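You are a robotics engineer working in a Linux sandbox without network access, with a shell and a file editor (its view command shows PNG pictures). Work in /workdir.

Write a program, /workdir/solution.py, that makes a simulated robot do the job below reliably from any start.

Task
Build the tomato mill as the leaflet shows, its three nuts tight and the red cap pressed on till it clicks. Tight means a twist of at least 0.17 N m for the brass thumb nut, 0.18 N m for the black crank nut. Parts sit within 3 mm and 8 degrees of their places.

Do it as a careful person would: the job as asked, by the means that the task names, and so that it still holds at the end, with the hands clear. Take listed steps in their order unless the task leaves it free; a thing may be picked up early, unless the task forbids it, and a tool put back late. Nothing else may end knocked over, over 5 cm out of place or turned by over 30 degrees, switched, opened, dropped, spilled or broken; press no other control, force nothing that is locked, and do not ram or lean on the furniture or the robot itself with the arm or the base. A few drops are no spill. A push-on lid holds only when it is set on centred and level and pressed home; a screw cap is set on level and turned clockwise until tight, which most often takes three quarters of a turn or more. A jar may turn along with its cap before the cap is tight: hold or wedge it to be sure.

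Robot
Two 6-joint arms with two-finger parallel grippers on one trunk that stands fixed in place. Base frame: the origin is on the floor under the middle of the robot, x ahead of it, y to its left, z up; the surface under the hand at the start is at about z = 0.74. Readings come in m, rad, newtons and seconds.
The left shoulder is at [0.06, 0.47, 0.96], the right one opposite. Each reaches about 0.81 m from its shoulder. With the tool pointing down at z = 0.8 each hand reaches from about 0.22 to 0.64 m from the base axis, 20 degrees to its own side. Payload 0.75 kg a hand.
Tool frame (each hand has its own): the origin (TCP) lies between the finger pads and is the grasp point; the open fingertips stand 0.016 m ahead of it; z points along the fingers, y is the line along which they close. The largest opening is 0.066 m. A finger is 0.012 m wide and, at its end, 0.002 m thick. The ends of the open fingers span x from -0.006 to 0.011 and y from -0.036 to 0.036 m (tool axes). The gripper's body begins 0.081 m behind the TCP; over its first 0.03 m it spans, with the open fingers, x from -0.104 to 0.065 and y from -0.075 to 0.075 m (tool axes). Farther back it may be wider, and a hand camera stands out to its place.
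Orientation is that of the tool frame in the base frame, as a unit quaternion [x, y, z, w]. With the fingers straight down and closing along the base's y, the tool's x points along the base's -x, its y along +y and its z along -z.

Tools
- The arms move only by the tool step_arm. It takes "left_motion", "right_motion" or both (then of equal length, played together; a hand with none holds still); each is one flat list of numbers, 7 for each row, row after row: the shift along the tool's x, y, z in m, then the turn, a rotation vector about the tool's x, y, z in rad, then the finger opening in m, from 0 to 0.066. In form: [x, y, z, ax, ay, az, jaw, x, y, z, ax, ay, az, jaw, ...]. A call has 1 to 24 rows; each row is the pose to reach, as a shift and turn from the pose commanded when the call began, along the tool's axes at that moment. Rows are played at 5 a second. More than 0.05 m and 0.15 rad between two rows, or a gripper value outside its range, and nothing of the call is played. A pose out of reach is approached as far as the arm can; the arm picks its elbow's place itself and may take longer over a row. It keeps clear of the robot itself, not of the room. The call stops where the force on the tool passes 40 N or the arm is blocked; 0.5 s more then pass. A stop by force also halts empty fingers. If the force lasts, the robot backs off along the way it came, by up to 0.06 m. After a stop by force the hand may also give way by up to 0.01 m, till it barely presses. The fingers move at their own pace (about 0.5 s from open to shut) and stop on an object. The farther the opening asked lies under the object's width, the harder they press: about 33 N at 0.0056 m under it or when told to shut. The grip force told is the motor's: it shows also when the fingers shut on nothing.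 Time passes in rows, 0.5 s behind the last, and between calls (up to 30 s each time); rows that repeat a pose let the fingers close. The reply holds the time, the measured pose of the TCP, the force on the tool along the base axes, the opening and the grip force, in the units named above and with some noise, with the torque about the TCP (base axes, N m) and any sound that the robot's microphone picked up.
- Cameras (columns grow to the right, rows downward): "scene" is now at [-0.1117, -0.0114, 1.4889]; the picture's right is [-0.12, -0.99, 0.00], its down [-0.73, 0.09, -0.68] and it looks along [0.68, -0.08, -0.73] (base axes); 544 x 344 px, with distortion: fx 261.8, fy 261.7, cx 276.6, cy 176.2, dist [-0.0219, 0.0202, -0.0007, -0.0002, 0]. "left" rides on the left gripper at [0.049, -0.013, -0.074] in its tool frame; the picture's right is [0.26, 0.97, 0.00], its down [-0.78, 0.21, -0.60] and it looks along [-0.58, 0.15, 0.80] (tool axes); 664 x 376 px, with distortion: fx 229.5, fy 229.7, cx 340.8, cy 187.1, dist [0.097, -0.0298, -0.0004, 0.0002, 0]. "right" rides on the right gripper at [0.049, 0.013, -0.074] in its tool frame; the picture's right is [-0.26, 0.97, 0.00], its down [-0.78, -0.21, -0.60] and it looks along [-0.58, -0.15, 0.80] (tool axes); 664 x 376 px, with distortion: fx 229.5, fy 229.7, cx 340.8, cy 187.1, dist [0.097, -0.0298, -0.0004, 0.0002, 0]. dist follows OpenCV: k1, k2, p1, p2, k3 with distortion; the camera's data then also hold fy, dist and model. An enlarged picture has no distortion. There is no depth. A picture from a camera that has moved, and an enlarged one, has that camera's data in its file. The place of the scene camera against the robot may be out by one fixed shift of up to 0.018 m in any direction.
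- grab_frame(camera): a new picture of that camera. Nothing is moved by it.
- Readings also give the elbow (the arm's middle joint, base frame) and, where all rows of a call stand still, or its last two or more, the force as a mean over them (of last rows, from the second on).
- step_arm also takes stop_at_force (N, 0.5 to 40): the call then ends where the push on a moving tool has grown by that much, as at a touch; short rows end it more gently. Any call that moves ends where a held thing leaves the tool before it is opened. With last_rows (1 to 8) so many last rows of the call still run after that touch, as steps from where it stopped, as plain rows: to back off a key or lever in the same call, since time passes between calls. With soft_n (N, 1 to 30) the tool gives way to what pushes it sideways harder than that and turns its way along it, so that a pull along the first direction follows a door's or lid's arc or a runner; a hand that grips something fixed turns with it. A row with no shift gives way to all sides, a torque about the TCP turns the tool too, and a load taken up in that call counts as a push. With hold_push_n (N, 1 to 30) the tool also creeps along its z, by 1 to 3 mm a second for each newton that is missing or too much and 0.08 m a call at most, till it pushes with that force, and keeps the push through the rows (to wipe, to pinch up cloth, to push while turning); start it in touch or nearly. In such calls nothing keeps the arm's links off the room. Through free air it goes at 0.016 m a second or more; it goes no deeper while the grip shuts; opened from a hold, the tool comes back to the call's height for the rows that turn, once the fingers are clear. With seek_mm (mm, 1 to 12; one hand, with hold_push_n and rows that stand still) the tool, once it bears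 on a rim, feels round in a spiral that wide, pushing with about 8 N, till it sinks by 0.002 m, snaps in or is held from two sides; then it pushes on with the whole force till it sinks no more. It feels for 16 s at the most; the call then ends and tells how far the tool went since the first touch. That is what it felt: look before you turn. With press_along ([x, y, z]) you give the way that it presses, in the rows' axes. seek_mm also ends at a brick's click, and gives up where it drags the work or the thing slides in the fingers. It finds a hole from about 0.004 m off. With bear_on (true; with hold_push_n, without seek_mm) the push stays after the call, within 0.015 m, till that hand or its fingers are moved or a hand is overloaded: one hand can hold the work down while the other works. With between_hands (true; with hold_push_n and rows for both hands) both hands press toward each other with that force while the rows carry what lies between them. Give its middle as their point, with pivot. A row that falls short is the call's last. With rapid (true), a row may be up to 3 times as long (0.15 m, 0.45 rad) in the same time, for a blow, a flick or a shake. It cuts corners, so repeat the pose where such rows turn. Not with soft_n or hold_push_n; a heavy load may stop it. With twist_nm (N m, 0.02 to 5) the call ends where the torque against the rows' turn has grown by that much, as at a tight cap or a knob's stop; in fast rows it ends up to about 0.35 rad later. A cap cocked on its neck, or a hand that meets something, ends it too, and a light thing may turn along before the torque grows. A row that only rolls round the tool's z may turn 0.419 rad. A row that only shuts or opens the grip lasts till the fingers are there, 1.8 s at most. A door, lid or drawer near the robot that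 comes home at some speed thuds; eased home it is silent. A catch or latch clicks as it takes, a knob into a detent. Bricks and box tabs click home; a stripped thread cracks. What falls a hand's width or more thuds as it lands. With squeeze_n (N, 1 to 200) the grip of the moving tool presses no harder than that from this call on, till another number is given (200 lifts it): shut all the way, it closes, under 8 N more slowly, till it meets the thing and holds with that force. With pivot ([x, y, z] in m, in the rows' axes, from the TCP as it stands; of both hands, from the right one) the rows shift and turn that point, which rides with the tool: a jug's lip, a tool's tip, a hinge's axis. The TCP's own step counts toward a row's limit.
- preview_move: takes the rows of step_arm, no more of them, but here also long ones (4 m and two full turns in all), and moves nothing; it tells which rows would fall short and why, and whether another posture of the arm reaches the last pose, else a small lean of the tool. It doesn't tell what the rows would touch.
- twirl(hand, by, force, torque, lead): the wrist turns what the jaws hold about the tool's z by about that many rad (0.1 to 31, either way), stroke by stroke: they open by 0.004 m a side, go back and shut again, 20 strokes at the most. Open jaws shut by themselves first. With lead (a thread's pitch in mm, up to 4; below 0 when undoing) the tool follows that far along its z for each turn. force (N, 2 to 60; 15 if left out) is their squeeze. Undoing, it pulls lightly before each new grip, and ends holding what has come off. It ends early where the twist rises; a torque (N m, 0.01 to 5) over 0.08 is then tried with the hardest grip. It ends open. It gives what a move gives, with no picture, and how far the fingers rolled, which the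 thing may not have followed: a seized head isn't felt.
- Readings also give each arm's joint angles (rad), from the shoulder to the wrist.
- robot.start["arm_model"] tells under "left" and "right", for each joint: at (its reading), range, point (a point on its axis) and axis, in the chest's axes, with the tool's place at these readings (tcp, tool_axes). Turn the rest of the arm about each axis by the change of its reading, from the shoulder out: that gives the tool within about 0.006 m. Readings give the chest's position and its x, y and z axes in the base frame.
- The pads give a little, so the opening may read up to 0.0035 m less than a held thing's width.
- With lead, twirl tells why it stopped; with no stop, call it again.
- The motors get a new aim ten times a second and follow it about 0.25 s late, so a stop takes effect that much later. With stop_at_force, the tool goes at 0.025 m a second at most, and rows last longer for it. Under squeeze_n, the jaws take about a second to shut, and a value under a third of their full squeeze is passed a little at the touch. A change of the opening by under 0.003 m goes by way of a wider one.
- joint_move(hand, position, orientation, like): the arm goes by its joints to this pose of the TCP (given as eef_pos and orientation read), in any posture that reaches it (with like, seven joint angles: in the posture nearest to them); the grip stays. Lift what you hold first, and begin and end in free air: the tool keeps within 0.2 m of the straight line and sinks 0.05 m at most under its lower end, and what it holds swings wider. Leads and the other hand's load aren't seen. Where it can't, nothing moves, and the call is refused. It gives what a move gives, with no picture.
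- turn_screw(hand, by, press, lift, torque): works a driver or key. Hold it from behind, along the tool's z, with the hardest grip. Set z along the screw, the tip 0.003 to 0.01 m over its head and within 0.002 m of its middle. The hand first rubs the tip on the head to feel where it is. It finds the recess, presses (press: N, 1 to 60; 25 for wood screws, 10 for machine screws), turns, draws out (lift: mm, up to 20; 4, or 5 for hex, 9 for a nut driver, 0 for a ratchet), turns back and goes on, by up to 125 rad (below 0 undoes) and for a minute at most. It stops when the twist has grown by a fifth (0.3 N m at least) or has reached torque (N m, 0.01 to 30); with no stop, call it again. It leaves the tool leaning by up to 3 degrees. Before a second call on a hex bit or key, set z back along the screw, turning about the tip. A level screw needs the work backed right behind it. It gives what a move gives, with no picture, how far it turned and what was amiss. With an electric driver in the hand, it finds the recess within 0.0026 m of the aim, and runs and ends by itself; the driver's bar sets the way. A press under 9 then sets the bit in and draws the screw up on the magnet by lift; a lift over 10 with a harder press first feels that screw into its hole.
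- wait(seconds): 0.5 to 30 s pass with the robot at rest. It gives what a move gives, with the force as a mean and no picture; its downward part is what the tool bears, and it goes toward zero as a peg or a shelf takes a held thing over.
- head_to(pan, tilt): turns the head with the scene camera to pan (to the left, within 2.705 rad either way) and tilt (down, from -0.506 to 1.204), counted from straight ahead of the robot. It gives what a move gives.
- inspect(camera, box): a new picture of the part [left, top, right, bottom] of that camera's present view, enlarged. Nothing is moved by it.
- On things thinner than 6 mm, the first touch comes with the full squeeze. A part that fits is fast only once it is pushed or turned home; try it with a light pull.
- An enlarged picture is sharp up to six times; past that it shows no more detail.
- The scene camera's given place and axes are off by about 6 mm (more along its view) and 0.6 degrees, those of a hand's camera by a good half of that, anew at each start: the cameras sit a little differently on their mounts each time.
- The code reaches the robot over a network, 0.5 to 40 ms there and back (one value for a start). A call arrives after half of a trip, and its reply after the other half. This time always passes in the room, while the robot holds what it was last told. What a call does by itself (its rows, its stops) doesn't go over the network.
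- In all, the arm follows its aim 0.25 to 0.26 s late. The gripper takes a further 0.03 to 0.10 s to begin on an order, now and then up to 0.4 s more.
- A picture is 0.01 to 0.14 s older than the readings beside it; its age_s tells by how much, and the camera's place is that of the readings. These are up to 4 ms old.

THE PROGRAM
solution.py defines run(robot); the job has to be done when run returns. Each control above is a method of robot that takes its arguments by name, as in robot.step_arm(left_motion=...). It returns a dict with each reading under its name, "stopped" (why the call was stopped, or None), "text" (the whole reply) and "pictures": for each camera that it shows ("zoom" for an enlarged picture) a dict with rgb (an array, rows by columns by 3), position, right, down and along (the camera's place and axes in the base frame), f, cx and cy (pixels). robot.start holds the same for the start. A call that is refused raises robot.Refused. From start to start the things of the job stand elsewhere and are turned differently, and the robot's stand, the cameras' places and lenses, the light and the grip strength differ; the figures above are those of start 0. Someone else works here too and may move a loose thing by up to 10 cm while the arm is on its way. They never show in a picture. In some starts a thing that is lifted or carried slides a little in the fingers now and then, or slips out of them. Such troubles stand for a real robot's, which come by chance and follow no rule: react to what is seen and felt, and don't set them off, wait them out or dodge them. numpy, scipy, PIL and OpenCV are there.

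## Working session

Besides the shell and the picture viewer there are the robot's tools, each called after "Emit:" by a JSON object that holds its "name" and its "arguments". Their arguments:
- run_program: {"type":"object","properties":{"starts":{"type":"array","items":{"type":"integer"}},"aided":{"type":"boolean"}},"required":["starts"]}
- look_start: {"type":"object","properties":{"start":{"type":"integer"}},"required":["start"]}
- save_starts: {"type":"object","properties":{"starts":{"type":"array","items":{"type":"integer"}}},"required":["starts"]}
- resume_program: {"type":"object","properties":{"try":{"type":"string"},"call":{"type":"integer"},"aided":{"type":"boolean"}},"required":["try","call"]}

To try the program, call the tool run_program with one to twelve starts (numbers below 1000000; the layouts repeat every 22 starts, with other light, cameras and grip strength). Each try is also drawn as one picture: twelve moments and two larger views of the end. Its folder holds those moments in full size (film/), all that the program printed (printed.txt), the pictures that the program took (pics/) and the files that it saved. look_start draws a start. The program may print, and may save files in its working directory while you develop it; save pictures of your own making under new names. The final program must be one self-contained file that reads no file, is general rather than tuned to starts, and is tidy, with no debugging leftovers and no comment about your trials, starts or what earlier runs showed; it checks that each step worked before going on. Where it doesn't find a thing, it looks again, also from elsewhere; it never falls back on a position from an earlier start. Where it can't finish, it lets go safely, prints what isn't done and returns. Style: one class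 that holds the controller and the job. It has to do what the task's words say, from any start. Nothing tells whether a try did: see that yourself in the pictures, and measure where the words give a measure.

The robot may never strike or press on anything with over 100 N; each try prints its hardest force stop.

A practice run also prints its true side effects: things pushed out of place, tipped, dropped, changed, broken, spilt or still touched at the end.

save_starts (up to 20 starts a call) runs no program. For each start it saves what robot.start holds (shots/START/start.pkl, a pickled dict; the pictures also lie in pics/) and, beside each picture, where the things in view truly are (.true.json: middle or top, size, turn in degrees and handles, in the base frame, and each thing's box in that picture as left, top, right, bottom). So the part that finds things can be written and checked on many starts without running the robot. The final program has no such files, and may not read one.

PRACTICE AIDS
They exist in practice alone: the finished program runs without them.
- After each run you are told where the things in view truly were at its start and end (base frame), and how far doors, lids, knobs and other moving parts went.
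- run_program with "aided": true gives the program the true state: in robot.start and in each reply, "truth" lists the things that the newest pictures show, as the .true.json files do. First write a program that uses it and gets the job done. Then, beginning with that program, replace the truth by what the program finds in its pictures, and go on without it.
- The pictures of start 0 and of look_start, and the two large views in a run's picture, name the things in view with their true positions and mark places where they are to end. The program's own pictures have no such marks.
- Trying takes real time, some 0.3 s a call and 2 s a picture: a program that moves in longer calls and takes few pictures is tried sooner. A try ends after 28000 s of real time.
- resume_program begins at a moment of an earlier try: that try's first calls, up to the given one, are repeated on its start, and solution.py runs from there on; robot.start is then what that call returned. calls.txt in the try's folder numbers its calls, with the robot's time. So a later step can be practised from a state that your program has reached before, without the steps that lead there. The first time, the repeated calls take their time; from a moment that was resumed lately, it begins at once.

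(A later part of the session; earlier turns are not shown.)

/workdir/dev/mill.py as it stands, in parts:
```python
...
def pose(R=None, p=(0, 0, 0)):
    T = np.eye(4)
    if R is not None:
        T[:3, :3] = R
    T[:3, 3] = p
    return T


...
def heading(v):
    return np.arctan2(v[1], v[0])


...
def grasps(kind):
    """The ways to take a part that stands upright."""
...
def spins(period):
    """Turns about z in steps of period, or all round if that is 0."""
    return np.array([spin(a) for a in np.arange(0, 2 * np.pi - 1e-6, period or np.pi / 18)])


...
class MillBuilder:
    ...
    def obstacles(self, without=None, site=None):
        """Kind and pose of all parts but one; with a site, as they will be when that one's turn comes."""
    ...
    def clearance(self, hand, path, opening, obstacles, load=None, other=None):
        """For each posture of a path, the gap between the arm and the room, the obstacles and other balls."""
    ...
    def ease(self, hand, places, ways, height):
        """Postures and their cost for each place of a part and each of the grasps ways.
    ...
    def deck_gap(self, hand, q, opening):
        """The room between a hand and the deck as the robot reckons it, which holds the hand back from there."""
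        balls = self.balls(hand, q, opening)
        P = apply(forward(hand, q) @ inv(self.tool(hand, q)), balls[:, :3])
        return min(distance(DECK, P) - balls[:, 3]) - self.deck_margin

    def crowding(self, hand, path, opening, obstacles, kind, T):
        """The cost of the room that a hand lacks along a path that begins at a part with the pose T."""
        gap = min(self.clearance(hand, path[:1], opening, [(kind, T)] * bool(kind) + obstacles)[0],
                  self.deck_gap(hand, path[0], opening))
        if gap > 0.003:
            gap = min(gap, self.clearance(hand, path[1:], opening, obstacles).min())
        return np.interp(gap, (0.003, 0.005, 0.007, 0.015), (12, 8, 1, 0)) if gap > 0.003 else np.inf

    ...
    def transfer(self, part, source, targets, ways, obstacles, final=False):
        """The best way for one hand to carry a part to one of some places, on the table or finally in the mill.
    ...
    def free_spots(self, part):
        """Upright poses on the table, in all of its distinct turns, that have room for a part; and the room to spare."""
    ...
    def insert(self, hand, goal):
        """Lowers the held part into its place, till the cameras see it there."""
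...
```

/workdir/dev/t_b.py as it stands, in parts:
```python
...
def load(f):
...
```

```bash
cd /workdir; cat src/k_hands.py
```

```text
    # ------------------------------------------------------------ taking and placing

    def take_hold(self, part, hand, grasp):
        """Closes a hand on a part, looking at it on the way."""
        arm = self.arms[hand]
        self.set_jaw(hand, grasp.opening)
        self.travel(hand, backed(part.pose @ grasp.pose))
        expected = part.pose
        if not self.observe(self.close_up(hand, part, 0.025), part, [0] + [TABLE_SLIP] * (not part.mounted)):
            raise Astray(part, 'is not where it was')
        if norm(twist(expected, part.pose)[:3]) > 0.008:
            raise Trouble('the %s lies a little elsewhere' % part.name)
        self.observe_all(self.snap(hand))
        self.glide(hand, backed(part.pose @ grasp.pose, 0.02))
        if not self.look_at(hand, part):
            raise Astray(part, 'is not where it was')
        self.settle(hand, backed(part.pose @ grasp.pose, 0.012), 4)
        self.glide(hand, part.pose @ grasp.pose, 0.004)
        self.settle(hand, part.pose @ grasp.pose, 2.5)
        if norm(apply(self.tool(hand), PADS) - apply(part.pose @ grasp.pose, PADS)) > 0.0045:
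            self.deck_margin += 0.003 * (self.deck_gap(hand, arm.q, arm.opening) < 0.01)
            raise Trouble('the %s hand does not get to the %s' % (hand, part.name))
        self.set_jaw(hand, 0)
        if not grasp.width - 0.005 < arm.opening < grasp.width + 0.004:
            raise Astray(part, 'is not between the fingers')

    def pick(self, part, hand, grasp):
        """Takes a part and lifts it."""
        arm = self.arms[hand]
        self.park(OTHER[hand])
        self.take_hold(part, hand, grasp)
        # Closing centres the part between the pads and turns a flat one along them.
        part.source, lift = part.pose, SEATS[part.name].clear * MM if part.mounted else LIFT
        seen, planned = inv(self.tool(hand)) @ part.pose, inv(grasp.pose)
        move = twist(planned @ shift(apply(grasp.pose, PADS)), seen @ shift(apply(grasp.pose, PADS)))
        part.hand, part.in_hand, part.mounted = hand, nudged(planned, move * [1, 0, 1, 0, 1, 0], PADS), False
        arm.held = part
        self.forget(part.slot, HELD_DOUBTS[0])
        if part.kind == 'hopper':
            # Its own hand's camera sees the round rim alone, not how far round the tabs are.
            axis = part.in_hand[:3, 2]
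            turn = np.radians(3) * np.r_[np.cross(axis, PADS - part.in_hand[:3, 3]), axis]
            self.covariance[part.slot, part.slot] += np.outer(turn, turn)
        self.glide(hand, shift(lift * Z) @ self.tool(hand), 0.006)
        self.look_at_held(hand)

    def haul(self, hand, by):
        """Slides what the hand has hold of over the table, bearing some of its weight; gives the way it has come."""
        arm, start, width = self.arms[hand], self.tool(hand), self.arms[hand].opening
        come, pull = np.zeros(3), 4.0
        for _ in range(30):
            way = unit(by - come)
            q = self.joints(hand, shift(come + 0.008 * way) @ start)
            if q is None or (by - come) @ unit(by) < 0.005 or pull > 24 or arm.opening < width - 0.003:
                break
            aim = self.aim_for(hand, q, np.sign(q - arm.q), pull * way + min(6 + 0.5 * pull, 14) * Z)
            aim[0] = np.clip(aim[0], arm.q[0] - WAIST_LEAD, arm.q[0] + WAIST_LEAD)
            self.lead(hand, list(np.linspace(arm.aim, aim, 3)[1:]))
            last, come = come, (self.tool(hand) - start)[:3, 3] * [1, 1, 0]
            pull += np.interp((come - last) @ way, (0.003, 0.008, 0.02), (2, 0, -2))
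        self.relax(hand)
        return (self.tool(hand) - start)[:3, 3] * [1, 1, 0]

    def let_go(self, hand, opening):
        arm = self.arms[hand]
        arm.held.hand, arm.held = None, None
        self.set_jaw(hand, opening)

    def withdraw(self, hand):
        self.glide(hand, backed(self.tool(hand)), 0.007)

    def look_at_held(self, hand):
        """Measures how the part sits in the fingers; gives the picture."""
        part = self.arms[hand].held
        picture = self.close_up(hand, part)
        if not self.observe(picture, part, HELD_DOUBTS):
            raise Trouble('the %s does not show in the fingers' % part.name)
        return picture

    def holding(self, hand, T):
        """The tool's pose that gives its part the pose T."""
        return T @ inv(self.arms[hand].held.in_hand)

    def put_down(self, hand, target, opening):
        """Sets the held part down on the table."""
        part = self.arms[hand].held
        self.travel(hand, self.holding(hand, shift(LIFT * Z) @ target))
        self.look_at_held(hand)
        self.glide(hand, self.holding(hand, shift(0.003 * Z) @ target), 0.006)
        self.glide(hand, self.holding(hand, shift(-0.0025 * Z) @ target), 0.002, free=False)
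        self.let_go(hand, opening)
        self.lay(part, part.pose, 2)
        self.withdraw(hand)
        if not self.look_at(hand, part):
            raise Astray(part, 'did not stay where it was put')

    def seat(self, part):
        """The pose in which a part belongs in the mill."""
        seat = SEATS[part.name]
        support = self.parts[seat.support].pose
        if seat.support == 'crank':
            return support @ shift(np.array(seat.place) * MM)
        yaw, along = heading(support[:3, 0]), heading(self.parts['stand'].pose[:3, 0])
        yaw = {'rotor': along, 'crank': along + wrap(yaw - along, np.pi / 2)}.get(part.kind, yaw)
        return pose(rot_z(yaw), support[:3, 3] + rot_z(yaw) @ np.array(seat.place) * MM)

    def look_at_seat(self, hand):
        """Measures the held part and the mill beneath it from both hands, and a large part from the head too."""
        part = self.arms[hand].held
        self.observe_mill(self.look_at_held(hand))
        for camera in ['scene'] * (KINDS[part.kind].radius > 0.05) + [OTHER[hand]]:
            picture = self.close_up(camera, part, 0.02)
            self.observe_mill(picture)
            # The tip of the rotor's shaft, which is all that shows of it in the hopper, tells nothing of its tilt.
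            sunk = part.kind == 'rotor' and self.height(part) < 0.05
            self.observe(picture, part, [0] if sunk else [0, HELD_DOUBTS[1]])

    def height(self, part):
        """How far the highest of a part's mating points is above its place."""
        points = np.array(SEATS[part.name].points) * MM
        return (apply(part.pose, points) - points)[:, 2].max() - self.seat(part)[2, 3]

    def mating(self, part):
        """A held part's mating points in the tool's frame."""
        return apply(part.in_hand, np.array(SEATS[part.name].points) * MM)

    def offset(self, hand, goal):
        """How far the worst of the held part's mating points lies to the side of its way in."""
        points = self.mating(self.arms[hand].held)
        return norm((apply(goal(0), points) - apply(self.tool(hand), points))[:, :2]).max()

    def approach(self, hand, turn):
        """Carries the held part over the mill and posts the other hand's camera; gives its goal by height."""
        part, other, stand = self.arms[hand].held, OTHER[hand], self.parts['stand']

        def goal(height, aside=np.zeros(3), yaw=0.0):
            return self.holding(hand, shift(aside) @ self.seat(part) @ turn @ spin(yaw) @ shift(height * Z))

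        seat, kind = SEATS[part.name], KINDS[part.kind]
        self.travel(hand, goal(seat.clear * MM))
        outcomes = [self.observe_mill(self.head_view())]
        focus = apply(self.seat(part), ((seat.entry + seat.points[0][2] / 2) * MM + kind.height / 2 - 0.02) * Z)
        self.post_camera(other, part, focus, 0.5 if kind.radius > 0.05 else 0.3)
        outcomes.append(self.observe_mill(self.snap(other, apply(stand.pose, 0.11 * Z), 0.13)))
        outcomes.append(self.observe_mill(self.snap(hand)))
        if not any(any(outcome.values()) for outcome in outcomes):
            raise Astray(stand, 'is not where it was')
        if part.kind == 'hopper' and abs(self.face_tabs([self.close_up(eye, part) for eye in ('scene', other)])) > 0.2:
            raise Trouble('the hopper is not turned as it seemed')
        self.look_at_seat(hand)
        return goal

    def hover(self, hand, goal):
        """Brings the held part just over its seat, looks once more, and sets the shoulder going downward."""
        arm = self.arms[hand]
        height = (SEATS[arm.held.name].entry + 7) * MM
        self.glide(hand, goal(height), 0.005)
        self.look_at_seat(hand)
        self.settle(hand, goal(height), 2.5, self.mating(arm.held))
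        level = (arm.held.pose - self.seat(arm.held))[2, 3]
        slack = (self.aim_for(hand, arm.q, SHOULDER) - arm.aim) @ SHOULDER
        for step in max(slack, 0.004), 0.004:
            self.steer(hand, [goal(level)], self.mating(arm.held), step * SHOULDER, True)

    def feel_round(self, hand, goal, radius):
        """Lets the held part circle and turn a little on what it bears on."""
        part = self.arms[hand].held
        level, turn = (part.pose - self.seat(part))[2, 3], {'hopper': 6, 'bridge': 6, 'crank': 30}.get(part.kind, 0)
        sizes = radius * np.r_[np.linspace(0.3, 1, 12), 1, 1, 1, 0.7, 0.3, 0]
        self.steer(hand, [goal(level, size * rot_z(0.85 * i)[0], turn * size * np.sin(1.3 * i))
                          for i, size in enumerate(sizes)], self.mating(part))

    def sink(self, hand, goal):
        """Lowers the held part till it bears, and feels round as long as that is short of its place."""
        arm = self.arms[hand]
        part, seat, free = arm.held, SEATS[arm.held.name], arm.force[2]
        aimed, felt_at, felt, waited = (part.pose - self.seat(part))[2, 3], np.inf, 0, 0
        while True:
            level, points = (part.pose - self.seat(part))[2, 3], self.mating(part)
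            bearing = arm.force[2] - free > TOUCH and level - aimed > 0.003 or level - aimed > LEAD
            felt = felt if felt_at - level < 0.0015 else 0
            if level < -0.003 or bearing and (level < seat.floor * MM or felt == 3):
                return
            if bearing:
                felt_at, felt = level, felt + 1
                self.feel_round(hand, goal, (1.1 + felt) * MM)
                continue
            wait = -0.5 < level / MM - seat.entry < 3.5 and self.offset(hand, goal) > 0.6 * MM and waited < 5
            J = jacobian(hand, arm.q + arm.error[:6])
            if level / MM > seat.entry - 3:
                # The shoulder alone lowers the part almost straight, whenever it breaks free.
                drop = 0 if wait else 1.5 * MM
                step = SHOULDER * -drop / (lever(self.tool(hand)[:3, 3], part.pose[:3, 3]) @ J)[2, 1]
            else:
                drop = 3 * MM if level / MM > seat.floor + 2 else 2 * MM
                step = np.linalg.solve(J, -drop * np.eye(6)[2])
            aimed, waited = aimed - drop, waited + wait
            self.steer(hand, [goal(level)], points, step, level / MM > seat.entry + 0.5)

    def insert(self, hand, goal):
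        """Lowers the held part into its place, till the cameras see it there."""
        part = self.arms[hand].held
        seat = SEATS[part.name]
        for tries in range(4):
            self.hover(hand, goal)
            for _ in range(2):
                self.sink(hand, goal)
                self.jostle()
                self.look_at_seat(hand)
                height, aside = self.height(part) / MM, self.offset(hand, goal) / MM
                if height < seat.floor + 0.5 and aside < seat.aside + 0.4 * tries:
                    return
                self.relax(hand)
                if height > seat.entry - 3 or aside > min(seat.aside, 3):
                    break
            self.glide(hand, shift(max(seat.entry + 3 - height, 0) * MM * Z) @ self.tool(hand), 0.005)
        raise Trouble('the %s does not go into its place' % part.name)

    def centre_rotor(self, hand, goal):
        """Draws the sieve by the rotor in it onto the mill's axis, where the bridge's hole will be."""
        stand, hopper, sieve, rotor = (self.parts[name] for name in ('stand', 'hopper', 'sieve', 'rotor'))
        self.relax(hand)
        self.glide(hand, shift(2.5 * MM * Z) @ self.tool(hand), 0.002)
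        self.look_at_seat(hand)
        aside = ((stand.pose + hopper.pose) / 2 - sieve.pose)[:3, 3] * [1, 1, 0]
        self.settle(hand, goal(1.5 * MM, aside), 1.6, apply(rotor.in_hand, np.outer([0.01, 0.07], Z)))
        self.move_group([sieve], np.r_[(rotor.pose - sieve.pose)[:2, 3], 0, 0, 0, 0], spread(0.5, 0.5, 0, 0, 0, 0))

    def release(self, hand, opening, height=0.0):
        """Lets go of a part that has gone into its place, or onto its thread at some height."""
        part = self.arms[hand].held
        self.relax(hand)
        self.let_go(hand, opening)
        seat = self.seat(part)
        part.pose, part.mounted = seat @ shift(height * Z) @ spin(heading(part.pose[:3, 0]) - heading(seat[:3, 0])), True
        self.tie(part, self.parts[SEATS[part.name].support], SEAT_DOUBT + spread(2, 2, 0, 0, 0, 0) * (part.kind == 'bowl'))

    def sits(self, part):
        """Whether the cameras show a part in its place."""
        views = [self.close_up(camera, part, 0.02) for camera in ('scene', *SIDE)]
        seen = [self.observe_mill(picture)[part.name] for picture in views]
        if seen.count(True) <= seen.count(False):
            if not any([self.observe(picture, part, [0, LOOSE_DOUBT]) for picture in views]):
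                raise Astray(part, 'does not show in its place')
        seat, place = SEATS[part.name], self.seat(part)
        points = np.array(seat.points) * MM
        aside = min(norm((apply(part.pose, points) - apply(place @ turn, points))[:, :2]).max() for turn in spins(np.pi))
        return aside < min(seat.aside + 0.8, 5) * MM and self.height(part) < 0.003 and angle(part.pose[:3, 2], Z) < 0.12

    def over_nut(self, hand, part):
        """The tool's pose round a nut, pointing straight down and rolled as it is."""
        R = self.tool(hand)[:3, :3]
        return pose(rot(np.cross(R[:, 2], -Z)) @ R, part.pose[:3, 3] + NUT_GRASP * Z)

    def start_nut(self, hand, rolls):
        """Gives the held nut its first turn under a light push and lets go of it on its thread."""
        part = self.arms[hand].held
        self.roll(hand, rolls[1], 0, twist_nm=0.15)
        self.jostle()
        self.look_at_seat(hand)
        if self.height(part) > SEATS[part.name].floor * MM:
            raise Trouble('the %s does not take its thread' % part.name)
        self.release(hand, NUT_OPENING, self.height(part))

    def tighten(self, hand, limit):
        """Turns a nut in small steps, till it bears the twist wanted or the fingers begin to roll off it.

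        Gives the greatest twist that it has borne."""
        arm = self.arms[hand]
        roll, borne = SIDE[hand] * arm.aim[5] + 0.1, 0.0
        self.roll(hand, roll, NUT_OPENING)
        friction = arm.twist
        self.roll(hand, roll, 0)
        start, width = self.tool(hand), arm.opening
        for roll in np.arange(roll + 0.12, limit + 0.12, 0.12)[:16]:
            self.unhindered(hand, self.roll(hand, roll, 0))
            borne = max(borne, arm.twist - friction)
            if borne > TIGHT or norm((self.tool(hand) - start)[:2, 3]) > 0.003 or arm.opening < width - 0.0015:
                break
        return borne

    def still_rotor(self, hand):
        """Leads the rotor by the black nut to the middle of its play in the crank, and presses it down to stay there."""
        roll = SIDE[hand] * self.arms[hand].aim[5]
        self.roll(hand, roll - 2.5 * CRANK_PLAY, 0, 0.2)
        self.roll(hand, roll - 1.7 * CRANK_PLAY, 0)
        self.push_down(hand, self.arms[hand].q, 18)

    def screw(self, part, hand, rolls):
        """Runs a nut down its thread in strokes between two rolls, and tightens it."""
        arm, snug, borne = self.arms[hand], self.height(part) < 0, [0.0]
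        for _ in range(int(80 / np.ptp(rolls)) + 8):
            stilled = part.kind == 'black' and not snug and self.height(part) < 3 * MM
            self.roll(hand, rolls[0] + 2.5 * CRANK_PLAY * stilled, NUT_OPENING)
            if not self.observe(self.close_up(hand, part), part, THREAD_DOUBTS):
                raise Astray(part, 'does not show on its thread')
            self.settle(hand, self.over_nut(hand, part), 2.5)
            start = SIDE[hand] * arm.q[5]
            if snug:
                borne.append(self.tighten(hand, rolls[1]))
                snug = borne[-1] > 0.07
            else:
                if stilled:
                    self.still_rotor(hand)
                pace = 0.41 if self.height(part) > 1.8 * MM else 0.2
                snug = bool(self.roll(hand, rolls[1], 0, pace, twist_nm=0.08)['stopped'])
                if snug or stilled:
                    self.relax(hand)
            part.pose = shift(-Z * PITCH * (SIDE[hand] * arm.q[5] - start) / (2 * np.pi)) @ part.pose
            # Fingers that roll off early still prove the twist, if they have reached it twice.
            if borne[-1] > TIGHT or sorted(borne)[-2:][0] > np.interp(len(borne), (4, 9), (0.21, 0.185)):
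                self.set_jaw(hand, NUT_OPENING)
                self.jostle()
                return
        raise Trouble('the %s does not get tight' % part.name)

    def press(self, hand):
        """Pushes the held cap down harder and harder till it snaps on."""
        arm = self.arms[hand]
        q, free = arm.q, arm.force[2]
        for push in range(6, 45, 3):
            if self.sound == 'snap' or arm.force[2] - free > 25:
                break
            self.push_down(hand, q, push)
        self.jostle()
        if self.sound != 'snap':
            raise Trouble('the cap does not click')
```

```bash
cd /workdir; cat dev/smoke.py; cat dev/t_b.py; cat src/d_grasps.py
```

```text
"""Kinematic mock: catches code errors. usage: smoke.py RUN"""
import sys,os; sys.path.insert(0,'/workdir/dev')
from wrap import *
run=sys.argv[1]; os.makedirs('/tmp/smoke/'+run,exist_ok=True); os.chdir('/tmp/smoke/'+run); os.system('rm -rf /tmp/smoke/%s/*'%run)
class Fake:
    class Refused(Exception): pass
    start=None
    def __init__(s): s.t=0; s.turned={}; s.hold={h:None for h in SIDE}
    def reply(s,stopped=None,**k):
        r=dict(text='',stopped=stopped,clock=s.t,**k)
        for h in SIDE:
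            T=forward(h,s.q[h]); r.update({h+'_joint angles':np.insert(s.q[h],2,0),h+'_orientation':Rotation.from_matrix(T[:3,:3]).as_quat(),h+'_eef_pos':T[:3,3],h+'_opening':s.w[h],h+'_contact_force':s.F[h],h+'_ft_torque':-T[:3,2]*s.tw[h]})
        return r
    def go(s,h,aim,jaw):
        m=s.m; a=m.arms[h]; s.cmd[h]=aim; q=aim-(m.aim_for(h,aim,np.zeros(6))-aim); s.F[h]=np.zeros(3); out={}
        p=a.held
        if p and p.name in SEATS and m.parts[SEATS[p.name].support].mounted:
            T=m.tool(h,q)@p.in_hand; d=(T-m.seat(p))[:3,3]-(0.007*Z if p.kind in('brass','black') else 0)
            if norm(d[:2])<0.01 and d[2]<0:
                q=m.joints(h,shift(-d[2]*Z)@m.tool(h,q)); s.F[h]=-d[2]*1500*Z
                if p.kind=='cap' and d[2]<-0.004: out['heard']='snap'
        s.tw[h]=0
        if jaw==0:
            s.w[h]=s.width
            for n in m.parts.values():
                if n.kind in('brass','black') and n.mounted and norm((n.pose-m.tool(h,q))[:3,3])<0.03:
                    s.w[h]=0.025; s.turned[n.name]=s.turned.get(n.name,0)+SIDE[h]*(q[5]-s.q[h][5]); s.tw[h]=min(max(0,s.turned[n.name]-44),0.4)
        else: s.w[h]=jaw
        s.q[h]=q; return out
    def step_arm(s,left_motion=None,right_motion=None,twist_nm=None):
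        h='left' if left_motion else 'right'; rows=np.array(left_motion or right_motion).reshape(-1,7); assert len(rows)<=24
        T0=forward(h,s.cmd[h]); last=np.eye(4); out={}
        for r in rows:
            T=pose(rot(r[3:6]),r[:3]); d=twist(np.eye(4),inv(last)@T); last=T; assert 0<=r[6]<=0.066
            assert norm(d[:3])<0.05 and (norm(d[3:])<0.15 or norm(d[3:5])<1e-3 and abs(d[5])<0.419),d
            aim=inverse(h,T0@T); aim[5]=s.cmd[h][5]+wrap(aim[5]-s.cmd[h][5]); out.update(s.go(h,aim,r[6])); s.t+=0.2
            if twist_nm and s.tw[h]>twist_nm: return s.reply('twist')
        s.t+=0.5; return s.reply(**out)
    def joint_move(s,hand,position,orientation,like): s.go(hand,np.delete(like,2),s.m.arms[hand].jaw); return s.reply()
    def head_to(s,**k): return s.reply()
class M(Dev):
    overlays=False
    def snap(s,camera,*a): return SimpleNamespace(camera=camera)
    def flush(s): pass
    def save(s,*a,**k): pass
    def observe(s,*a): return True
    def track(s,*a): pass
    def face_tabs(s,*a): return 0
    def take_hold(s,part,hand,grasp): F.width=grasp.width; return super().take_hold(part,hand,grasp)
F=Fake(); import t_b; d=vars(t_b.load(run+'/ck_00*_survey')); m=M.__new__(M); vars(m).update(d); m.robot=Proxy(F); m.setup(); F.m=m
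for p in m.parts.values(): p.shape=SHAPES[p.kind]
exec(open('/workdir/dev/smoke_patch.py').read())
F.q={h:a.q for h,a in m.arms.items()}; F.cmd={h:a.aim for h,a in m.arms.items()}; F.w={h:OPEN for h in SIDE}; F.F={h:np.zeros(3) for h in SIDE}; F.tw={h:0 for h in SIDE}
for a in m.arms.values(): a.drive[:,2]=0; a.drive_doubt*=0
M.survey=lambda s:None; M.learn_drive=lambda *a:None
if len(sys.argv)>2:
    import fall; M.examine=lambda s,p:True
    for n in ['first brass nut','cap','black nut','grip','crank','rotor']:
        p=m.parts[n]; R=rests(p.kind); t=time.process_time()
        try:
            fall.topple(m,p,R[1],R[2] if len(R)>2 and p.kind!='crank' else None)
            if len(R)>2 and p.kind!='crank': fall.topple(m,p,R[2])
            print(n,p.pose[2].round(3),end=' '); m.stand_up(p); print(p.pose[2].round(3),time.process_time()-t)
        except Trouble as e: print(n,e); m.get_clear()
    sys.exit()
if any(p.pose is None for p in m.parts.values()): print(run,'part missing'); sys.exit()
try: m.build()
except Trouble as e: print('GAVE UP',e)
m.leave(); L=open('log.txt').read(); S=m.parts['stand'].pose
print(run,int(run.split('start')[1])%22,m.undone,m.robot.n,'%.0f s cpu %.0f'%(F.t,time.process_time()),'moves',L.count('put_down'),'drags',L.count('drag_stand'),'stand',S[:2,3].round(2),'%.0f'%np.degrees(heading(S[:3,0])),'inland %.3f'%m.inland(np.array(spine('stand',S))).min())
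import sys; sys.path.insert(0,'/workdir/dev')
from wrap import *
def load(f):
    d,_=pickle.load(open(glob.glob('/workdir/runs/'+f+'*')[-1],'rb')); m=MillBuilder.__new__(MillBuilder); vars(m).update(d)
    for p in m.parts.values(): p.shape=SHAPES[p.kind]
    vars(m).setdefault('deck_margin',MM)
    if 'table' not in vars(m):
        from PIL import Image
        g=sorted(glob.glob('/workdir/runs/'+f.split('/')[0]+'/pics/*_zoom.png'))[0]; j=json.load(open(g[:-3]+'json'))
        p=make_picture(np.array(Image.open(g).convert('RGB')),j['f'],(j['cx'],j['cy']),nudged(pose(Rotation.from_matrix(np.c_[j['right'],j['down'],j['along']]).as_matrix(),j['position']),m.head.error)); p.screens=[]
        sort_colours(p); m.table=table_top(p)
    return m
if __name__=='__main__':
  m=load('031_start32/ck_*lay_out'); b=m.parts['bridge']; print(b.pose)
  for hand in SIDE:
    for g in grasps('bridge'):
        if g.tilt not in (0,0.15,0.3): continue
        for T in b.pose@spins(np.pi):
            paths,c=m.ease(hand,T,[g],LIFT)
            if np.isfinite(c[0]): print(hand,(g.pose[:3,3]*1000).round(),g.tilt,'%.2f'%g.pose[1,2],'%.1f'%c[0],(1000*m.clearance(hand,paths[0],g.opening,[])).round(1),(1000*m.clearance(hand,paths[0],g.opening,m.obstacles(b))).round(1))
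# ---------------------------------------------------------------- grasps

# pose: the tool in the part's frame; final: good enough to mount the part with, not just to move it.
Grasp = namedtuple('Grasp', 'pose width opening tilt final cost')
Transfer = namedtuple('Transfer', 'cost hand grasp turn')
TILTS = (0.0, 0.15, 0.3, 0.45, 0.6, 0.7, 0.8, 0.9, 1.0, 1.1, -0.2)
EASY_MARGINS = np.array([0.2, 0.2, 0.45, 0.5, 0.53, 0.6, 0.2, 0.2, 0.3, 0.5, 0.15, 0.6])
LEAST_MARGINS = np.tile([0.06, 0.02, 0.05, 0.1, 0.04, 0.08], 2)
STAND_OFF, LIFT = 0.055, 0.04


def pinch(point, azimuth, tilt, lean=0.0, depth=6.0, floor=1.5):
    """The tool's pose with its pads on a point (mm) at depth behind the tips, and the tips above floor."""
    R = rot_z(azimuth) @ rot_x(lean) @ rot_y(np.pi - tilt)
    p = np.array(point, float) - R @ [np.clip(8 * abs(tilt), 0, 3), 0, 16 - depth]
    lowest = min((p + R @ [x, 0, 16])[2] for x in (-1, 8.6))
    return pose(R, (p + max(0.0, floor - lowest) * Z) * MM)


def grasps(kind):
    """The ways to take a part that stands upright."""
    found = []

    def add(point, width, azimuths=(0.0,), steepest=0.8, room=18, cost=0.0, **how):
        for azimuth, tilt in product(azimuths, TILTS):
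            found.append(Grasp(pinch(rot_z(azimuth) @ point if 'lean' in how else point, azimuth, tilt, **how),
                               width * MM, (width + room) * MM, tilt, abs(tilt) <= steepest, cost + 1.5 * tilt ** 2))

    if kind == 'bowl':
        for s in (1, -1):
            add((0, 56.5 * s, 43), 4, room=26, lean=-0.29 * s, depth=8)
    elif kind == 'hopper':
        for s, azimuth in product((1, -1), (-0.6, -0.3, 0.0, 0.3, 0.6)):
            add((0, 68.2 * s, 56), 3, [azimuth], room=26, cost=azimuth ** 2, lean=-0.38 * s, depth=9)
    elif kind == 'sieve':
        add((0, 0, 13), 16, steepest=0.3, depth=7, floor=5)
    elif kind == 'rotor':
        add((0, 0, 60), 10.8, np.arange(6) * np.pi / 12, depth=9)
    elif kind == 'bridge':
        for x in (-40, 0, 25, 60):
            add((x, 0, 5), 24, cost=((x - 25) / 60) ** 2, depth=4)
        for x in (0, 25, 45):
            add((x, 0, 5), 24, room=9, cost=1.5 + ((x - 25) / 60) ** 2, depth=4)
        for lean in (-0.12, 0.12):
            add((0, 0, 7), 24, steepest=-1, room=12, cost=2.0, lean=lean, depth=4)
    elif kind == 'crank':
        add((24, 0, 5), 20, [np.pi], depth=4)
        add((28, 0, 5), 20, [0.0], cost=0.5, depth=4)
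        add((PIN, 0, 32), 8.9, np.arange(24) * np.pi / 12, cost=2.0, depth=8)
    elif kind == 'grip':
        add((0, 0, 21), 25, depth=8)
        add((0, 0, 29), 24, steepest=-1, cost=1.0, depth=5)
    elif kind == 'cap':
        add((0, 0, 8), 17.3, steepest=0.45, floor=2.5)
    else:
        add((0, 0, 8.8), 24.9 if kind == 'brass' else 27.5, steepest=0, floor=2.5)
    return found


def rests(kind):
    """The ways in which a part can come to lie on the table: upright first, then on its side, then upside down."""
    found = []
    for R in [np.eye(3)] + FALLS.get(kind, []):
        points = edges(SHAPES[kind], R.T @ (9 * Y), MM)[0]
        found.append(pose(R, -(points @ R[2]).min() * Z) if found else np.eye(4))
    return found


def rest_of(kind, T):
    return min(rests(kind), key=lambda rest: 5 * abs(rest[2, 2] - T[2, 2]) + norm(rest[2, :3] - T[2, :3]))


def turning_grasps(kind, rest, goal):
    """The ways to take a part that lies in one rest with which it can be put down in another."""
    point, width = WAISTS[kind]
    ways = [Grasp(inv(rest) @ pinch(apply(rest, np.array(point) * MM) / MM, azimuth, tilt, depth=4), width * MM,
                  (width + 16) * MM, tilt, False, 0.0) for azimuth in (0, np.pi) for tilt in np.arange(-9, 12) * 0.1]
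    balls = np.vstack([FINGER_BALLS, BODY_BALLS])
    return [way for way in ways if all(
        np.all(apply(T @ way.pose, balls[:, :3])[:, 2] > balls[:, 3]) for T in (rest, goal))]


def backed(T, far=STAND_OFF):
    """Where one or many tool poses are come to from: back along the fingers, or more steeply if they slant much."""
    back = -T[..., :3, 2]
    rise = np.clip((0.8 - back[..., 2:]) * 6, 0, 1.2) * (back[..., 2:] > 0.45)
    moved = np.array(T)
    moved[..., :3, 3] += far * unit(back + rise * Z)
    return moved


def finger_balls():
    """Balls (x, y, z, radius in mm) that fill one finger, counted from its pad."""
    balls = []
    for t, count in ((0.025, 3), (0.12, 3), (0.24, 3), (0.38, 3), (0.56, 3), (0.8, 3), (1.1, 2), (1.4, 2)):
        r = 0.8 + 10.1 * t
        balls += [(x, 1.0 + 15.9 * t, 16 - 60 * t, r) for x in np.linspace(r - 1 - 21.5 * t, 8.6 + 12.2 * t - r, count)]
    return np.array(balls)


FINGER_BALLS = finger_balls() * MM
BODY_BALLS = np.array([(x, y, -97, 16) for x in (-21, 6) for y in np.linspace(-61, 61, 7)]
                      + [(x, 0, z, 26) for x in (-42, -62, -82) for z in (-102, -130)]
                      + [(46, y, z, 23) for y in (-16, 16) for z in (-90, -112)]
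                      + [(0, 0, z, 42) for z in (-135, -165, -200)]) * MM
DECK = block([(x, y, z) for x in (-300, 175) for y in (-700, 700) for z in (0, 833)])


def nimbleness(radius):
    """The gaps round the fingertips' small balls count for more: they are led more closely."""
    return np.clip(6 * MM / radius, 1, 5)


def part_balls(shape):
    points = edges(shape, np.array([9.0, 0, 0]), 0.014)[0]
    return np.c_[points, np.full(len(points), 6 * MM)]


def posture_cost(q):
    """Grows as an arm stretches, folds, or nears a joint's limit or the wrist's singularity."""
    margins = np.concatenate([q - JOINT_LOW, JOINT_HIGH - q], axis=-1)
    cost = 2.0 * np.sum(np.clip(1 - margins / EASY_MARGINS, 0, 1) ** 2, axis=-1)
    cost += 0.15 * q[..., 3] ** 2 + 0.03 * q[..., 5] ** 2 + 6 * np.clip(2 - (margins / LEAST_MARGINS).min(axis=-1), 0, 1)
    return np.where(np.all(margins > LEAST_MARGINS, axis=-1), cost, np.inf)


def spine(kind, T):
    """The ends of the line along a part's footprint; the footprint lies within half_width of it."""
    kind = KINDS[kind]
    return [(T @ [kind.middle + s * (kind.radius - kind.half_width), 0, 0, 1])[..., :2] for s in (1, -1)]


def middle_of(kind, T):
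    return apply(T, [KINDS[kind].middle, 0, KINDS[kind].height / 2])


def girth(kind):
    return np.hypot(KINDS[kind].radius, KINDS[kind].height / 2)


def depth_doubt(kind, ray):
    """A part that is a little larger than its model looks nearer; ray leads from the camera to it."""
    along = np.r_[ray * (0.005 + 0.2 * MM / girth(kind)), 0, 0, 0]
    return np.outer(along, along)


def spins(period):
    """Turns about z in steps of period, or all round if that is 0."""
    return np.array([spin(a) for a in np.arange(0, 2 * np.pi - 1e-6, period or np.pi / 18)])
```

```bash
cd /workdir; cat > /tmp/dbg1.py <<'EOF'
import sys; sys.path.insert(0,'/workdir/dev')
from t_b import *
m=load('028_start34/ck_00*_survey'); b=m.parts['bridge']; print(b.pose)
for p in m.parts.values(): print(p.name,(p.pose[:3,3]*1000).round(),np.degrees(heading(p.pose[:3,0])).round())
for hand in SIDE:
    for g in grasps('bridge'):
        for T in b.pose@spins(np.pi):
            paths,c=m.ease(hand,T,[g],LIFT)
            if np.isfinite(c[0]):
                cr=m.crowding(hand,paths[0],g.opening,m.obstacles(b),'bridge',T)
                if np.isfinite(cr): print(hand,(g.pose[:3,3]*1000).round(),g.tilt,'%.2f'%g.pose[1,2],'%.1f'%c[0],cr,g.cost,(1000*m.clearance(hand,paths[0],g.opening,[])).round(1),(1000*m.clearance(hand,paths[0],g.opening,m.obstacles(b))).round(1), m.deck_gap(hand,paths[0,0],g.opening))
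print(m.transfer(b,b.pose,b.pose@spins(0),grasps('bridge'),m.obstacles(b)))
sp,room=m.free_spots(b); print(len(sp))
for s,r in zip(sp,room): print((s[:2,3]*1000).round(),np.degrees(heading(s[:3,0])).round(),r.round(3), end=' | ')
EOF
python /tmp/dbg1.py 2>&1 | cut -c1-3000
```

```text
[[-0.08 -1.   -0.    0.68]
 [ 1.   -0.08 -0.   -0.15]
 [ 0.   -0.    1.    0.74]
 [ 0.    0.    0.    1.  ]]
stand [421. -59. 740.] 96.0
bowl [284. 146. 740.] 1.0
hopper [ 382. -507.  740.] 166.0
sieve [373. 300. 740.] -0.0
rotor [491. 247. 740.] 8.0
bridge [ 675. -145.  740.] 94.0
first brass nut [541. -93. 740.] -0.0
second brass nut [278. 309. 740.] -1.0
crank [ 509. -260.  740.] -170.0
black nut [ 303. -146.  740.] -0.0
grip [ 582. -212.  740.] -0.0
cap [ 493. -323.  740.] -0.0
None
733
[ 265. -325.] 90.0 0.019 | [ 265. -300.] 90.0 0.019 | [ 265. -275.] 90.0 0.019 | [265. 450.] 90.0 0.019 | [ 290. -300.] 90.0 0.033 | [290. 450.] 90.0 0.023 | [ 315. -350.] 60.0 0.018 | [ 315. -325.] 60.0 0.023 | [ 315. -300.] 60.0 0.023 | [ 315. -300.] 90.0 0.023 | [ 315. -300.] 120.0 0.023 | [ 315. -275.] 60.0 0.022 | [ 315. -275.] 120.0 0.023 | [315. 450.] 60.0 0.022 | [315. 450.] 90.0 0.02 | [315. 475.] 60.0 0.021 | [315. 475.] 120.0 0.02 | [ 340. -325.] 60.0 0.021 | [ 340. -300.] 60.0 0.031 | [ 340. -300.] 90.0 0.018 | [ 340. -300.] 120.0 0.035 | [ 340. -275.] 90.0 0.024 | [ 340. -275.] 120.0 0.021 | [340. 450.] 60.0 0.035 | [340. 475.] 60.0 0.021 | [340. 475.] 120.0 0.021 | [ 365. -375.] 0.0 0.026 | [ 365. -350.] 0.0 0.022 | [ 365. -350.] 150.0 0.034 | [ 365. -325.] 120.0 0.017 | [ 365. -325.] 150.0 0.039 | [ 365. -300.] 60.0 0.025 | [ 365. -300.] 90.0 0.019 | [ 365. -300.] 120.0 0.041 | [ 365. -300.] 150.0 0.03 | [ 365. -275.] 30.0 0.017 | [ 365. -275.] 120.0 0.023 | [ 365. -275.] 150.0 0.023 | [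 365. -225.] 0.0 0.018 | [365. 100.] 60.0 0.015 | [365. 375.] 0.0 0.015 | [365. 400.] 0.0 0.026 | [365. 400.] 30.0 0.018 | [365. 400.] 150.0 0.022 | [365. 425.] 0.0 0.026 | [365. 425.] 30.0 0.038 | [365. 425.] 150.0 0.038 | [365. 450.] 0.0 0.026 | [365. 450.] 30.0 0.038 | [365. 450.] 60.0 0.027 | [365. 450.] 120.0 0.019 | [365. 450.] 150.0 0.038 | [365. 475.] 0.0 0.026 | [365. 475.] 30.0 0.038 | [365. 475.] 60.0 0.021 | [365. 475.] 120.0 0.021 | [365. 475.] 150.0 0.038 | [365. 500.] 0.0 0.026 | [365. 500.] 30.0 0.03 | [365. 500.] 150.0 0.03 | [365. 525.] 0.0 0.026 | [365. 550.] 0.0 0.025 | [ 390. -375.] 0.0 0.03 | [ 390. -375.] 150.0 0.021 | [ 390. -350.] 150.0 0.043 | [ 390. -325.] 120.0 0.023 | [ 390. -325.] 150.0 0.031 | [ 390. -300.] 90.0 0.019 | [ 390. -300.] 120.0 0.043 | [ 390. -275.] 120.0 0.031 | [ 390. -250.] 30.0 0.019 | [ 390. -250.] 120.0 0.018 | [ 390. -225.] 0.0 0.014 | [390. 100.] 30.0 0.018 | [390. 200.] 150.0 0.017 | [390. 375.] 0.0 0.016 | [390. 400.] 0.0 0.04 | [390. 400.] 30.0 0.017 | [390. 400.] 150.0 0.035 | [390. 425.] 0.0 0.051 | [390. 425.] 30.0 0.04 | [390. 425.] 120.0 0.017 | [390. 425.] 150.0 0.057 | [390. 450.] 0.0 0.051 | [390. 450.] 30.0 0.061 | [390. 450.] 60.0 0.015 | [390. 450.] 120.0 0.034 | [390. 450.] 150.0 0.063 | [390. 475.] 0.0 0.051 | [390. 475.] 30.0 0.055 | [390. 475.] 60.0 0.021 | [390. 475.] 120.0 0.021 | [390. 475.] 150.0 0.055 | [390. 500.] 0.0 0.051 | [390. 500.] 30.0 0.03 | [390. 500.] 150.0 0.03 | [390. 525.] 0.0 0.051 | [390. 550.] 0.0 0.027 | [ 415. -375.] 0.0 0.031 | [ 415. -375.] 150.0 0.034 | [ 415. -350.] 150.0 0.04 | [ 415. -325.] 120.0 0.031 | [ 415. -325.] 150.0 0.018 | [ 415. -300.] 120.0 0.022 | [415. 175.] 150.0 0.016 | [415. 375.] 0.0 0.015 | [415. 375.] 150.0 0.022 | [415. 400.] 0.0 0.04 | [415. 400.] 120.0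 0.019 | [415. 400.] 150.0 0.047 | [415. 425.] 0.0 0.065 | [415. 425.] 30.0 0.027 | [415. 425.] 120.0 0.039 | [415. 425.] 150.0 0.069 | [415. 450.] 0.0 0.076 | [415. 450.] 30.0 0.05 
```

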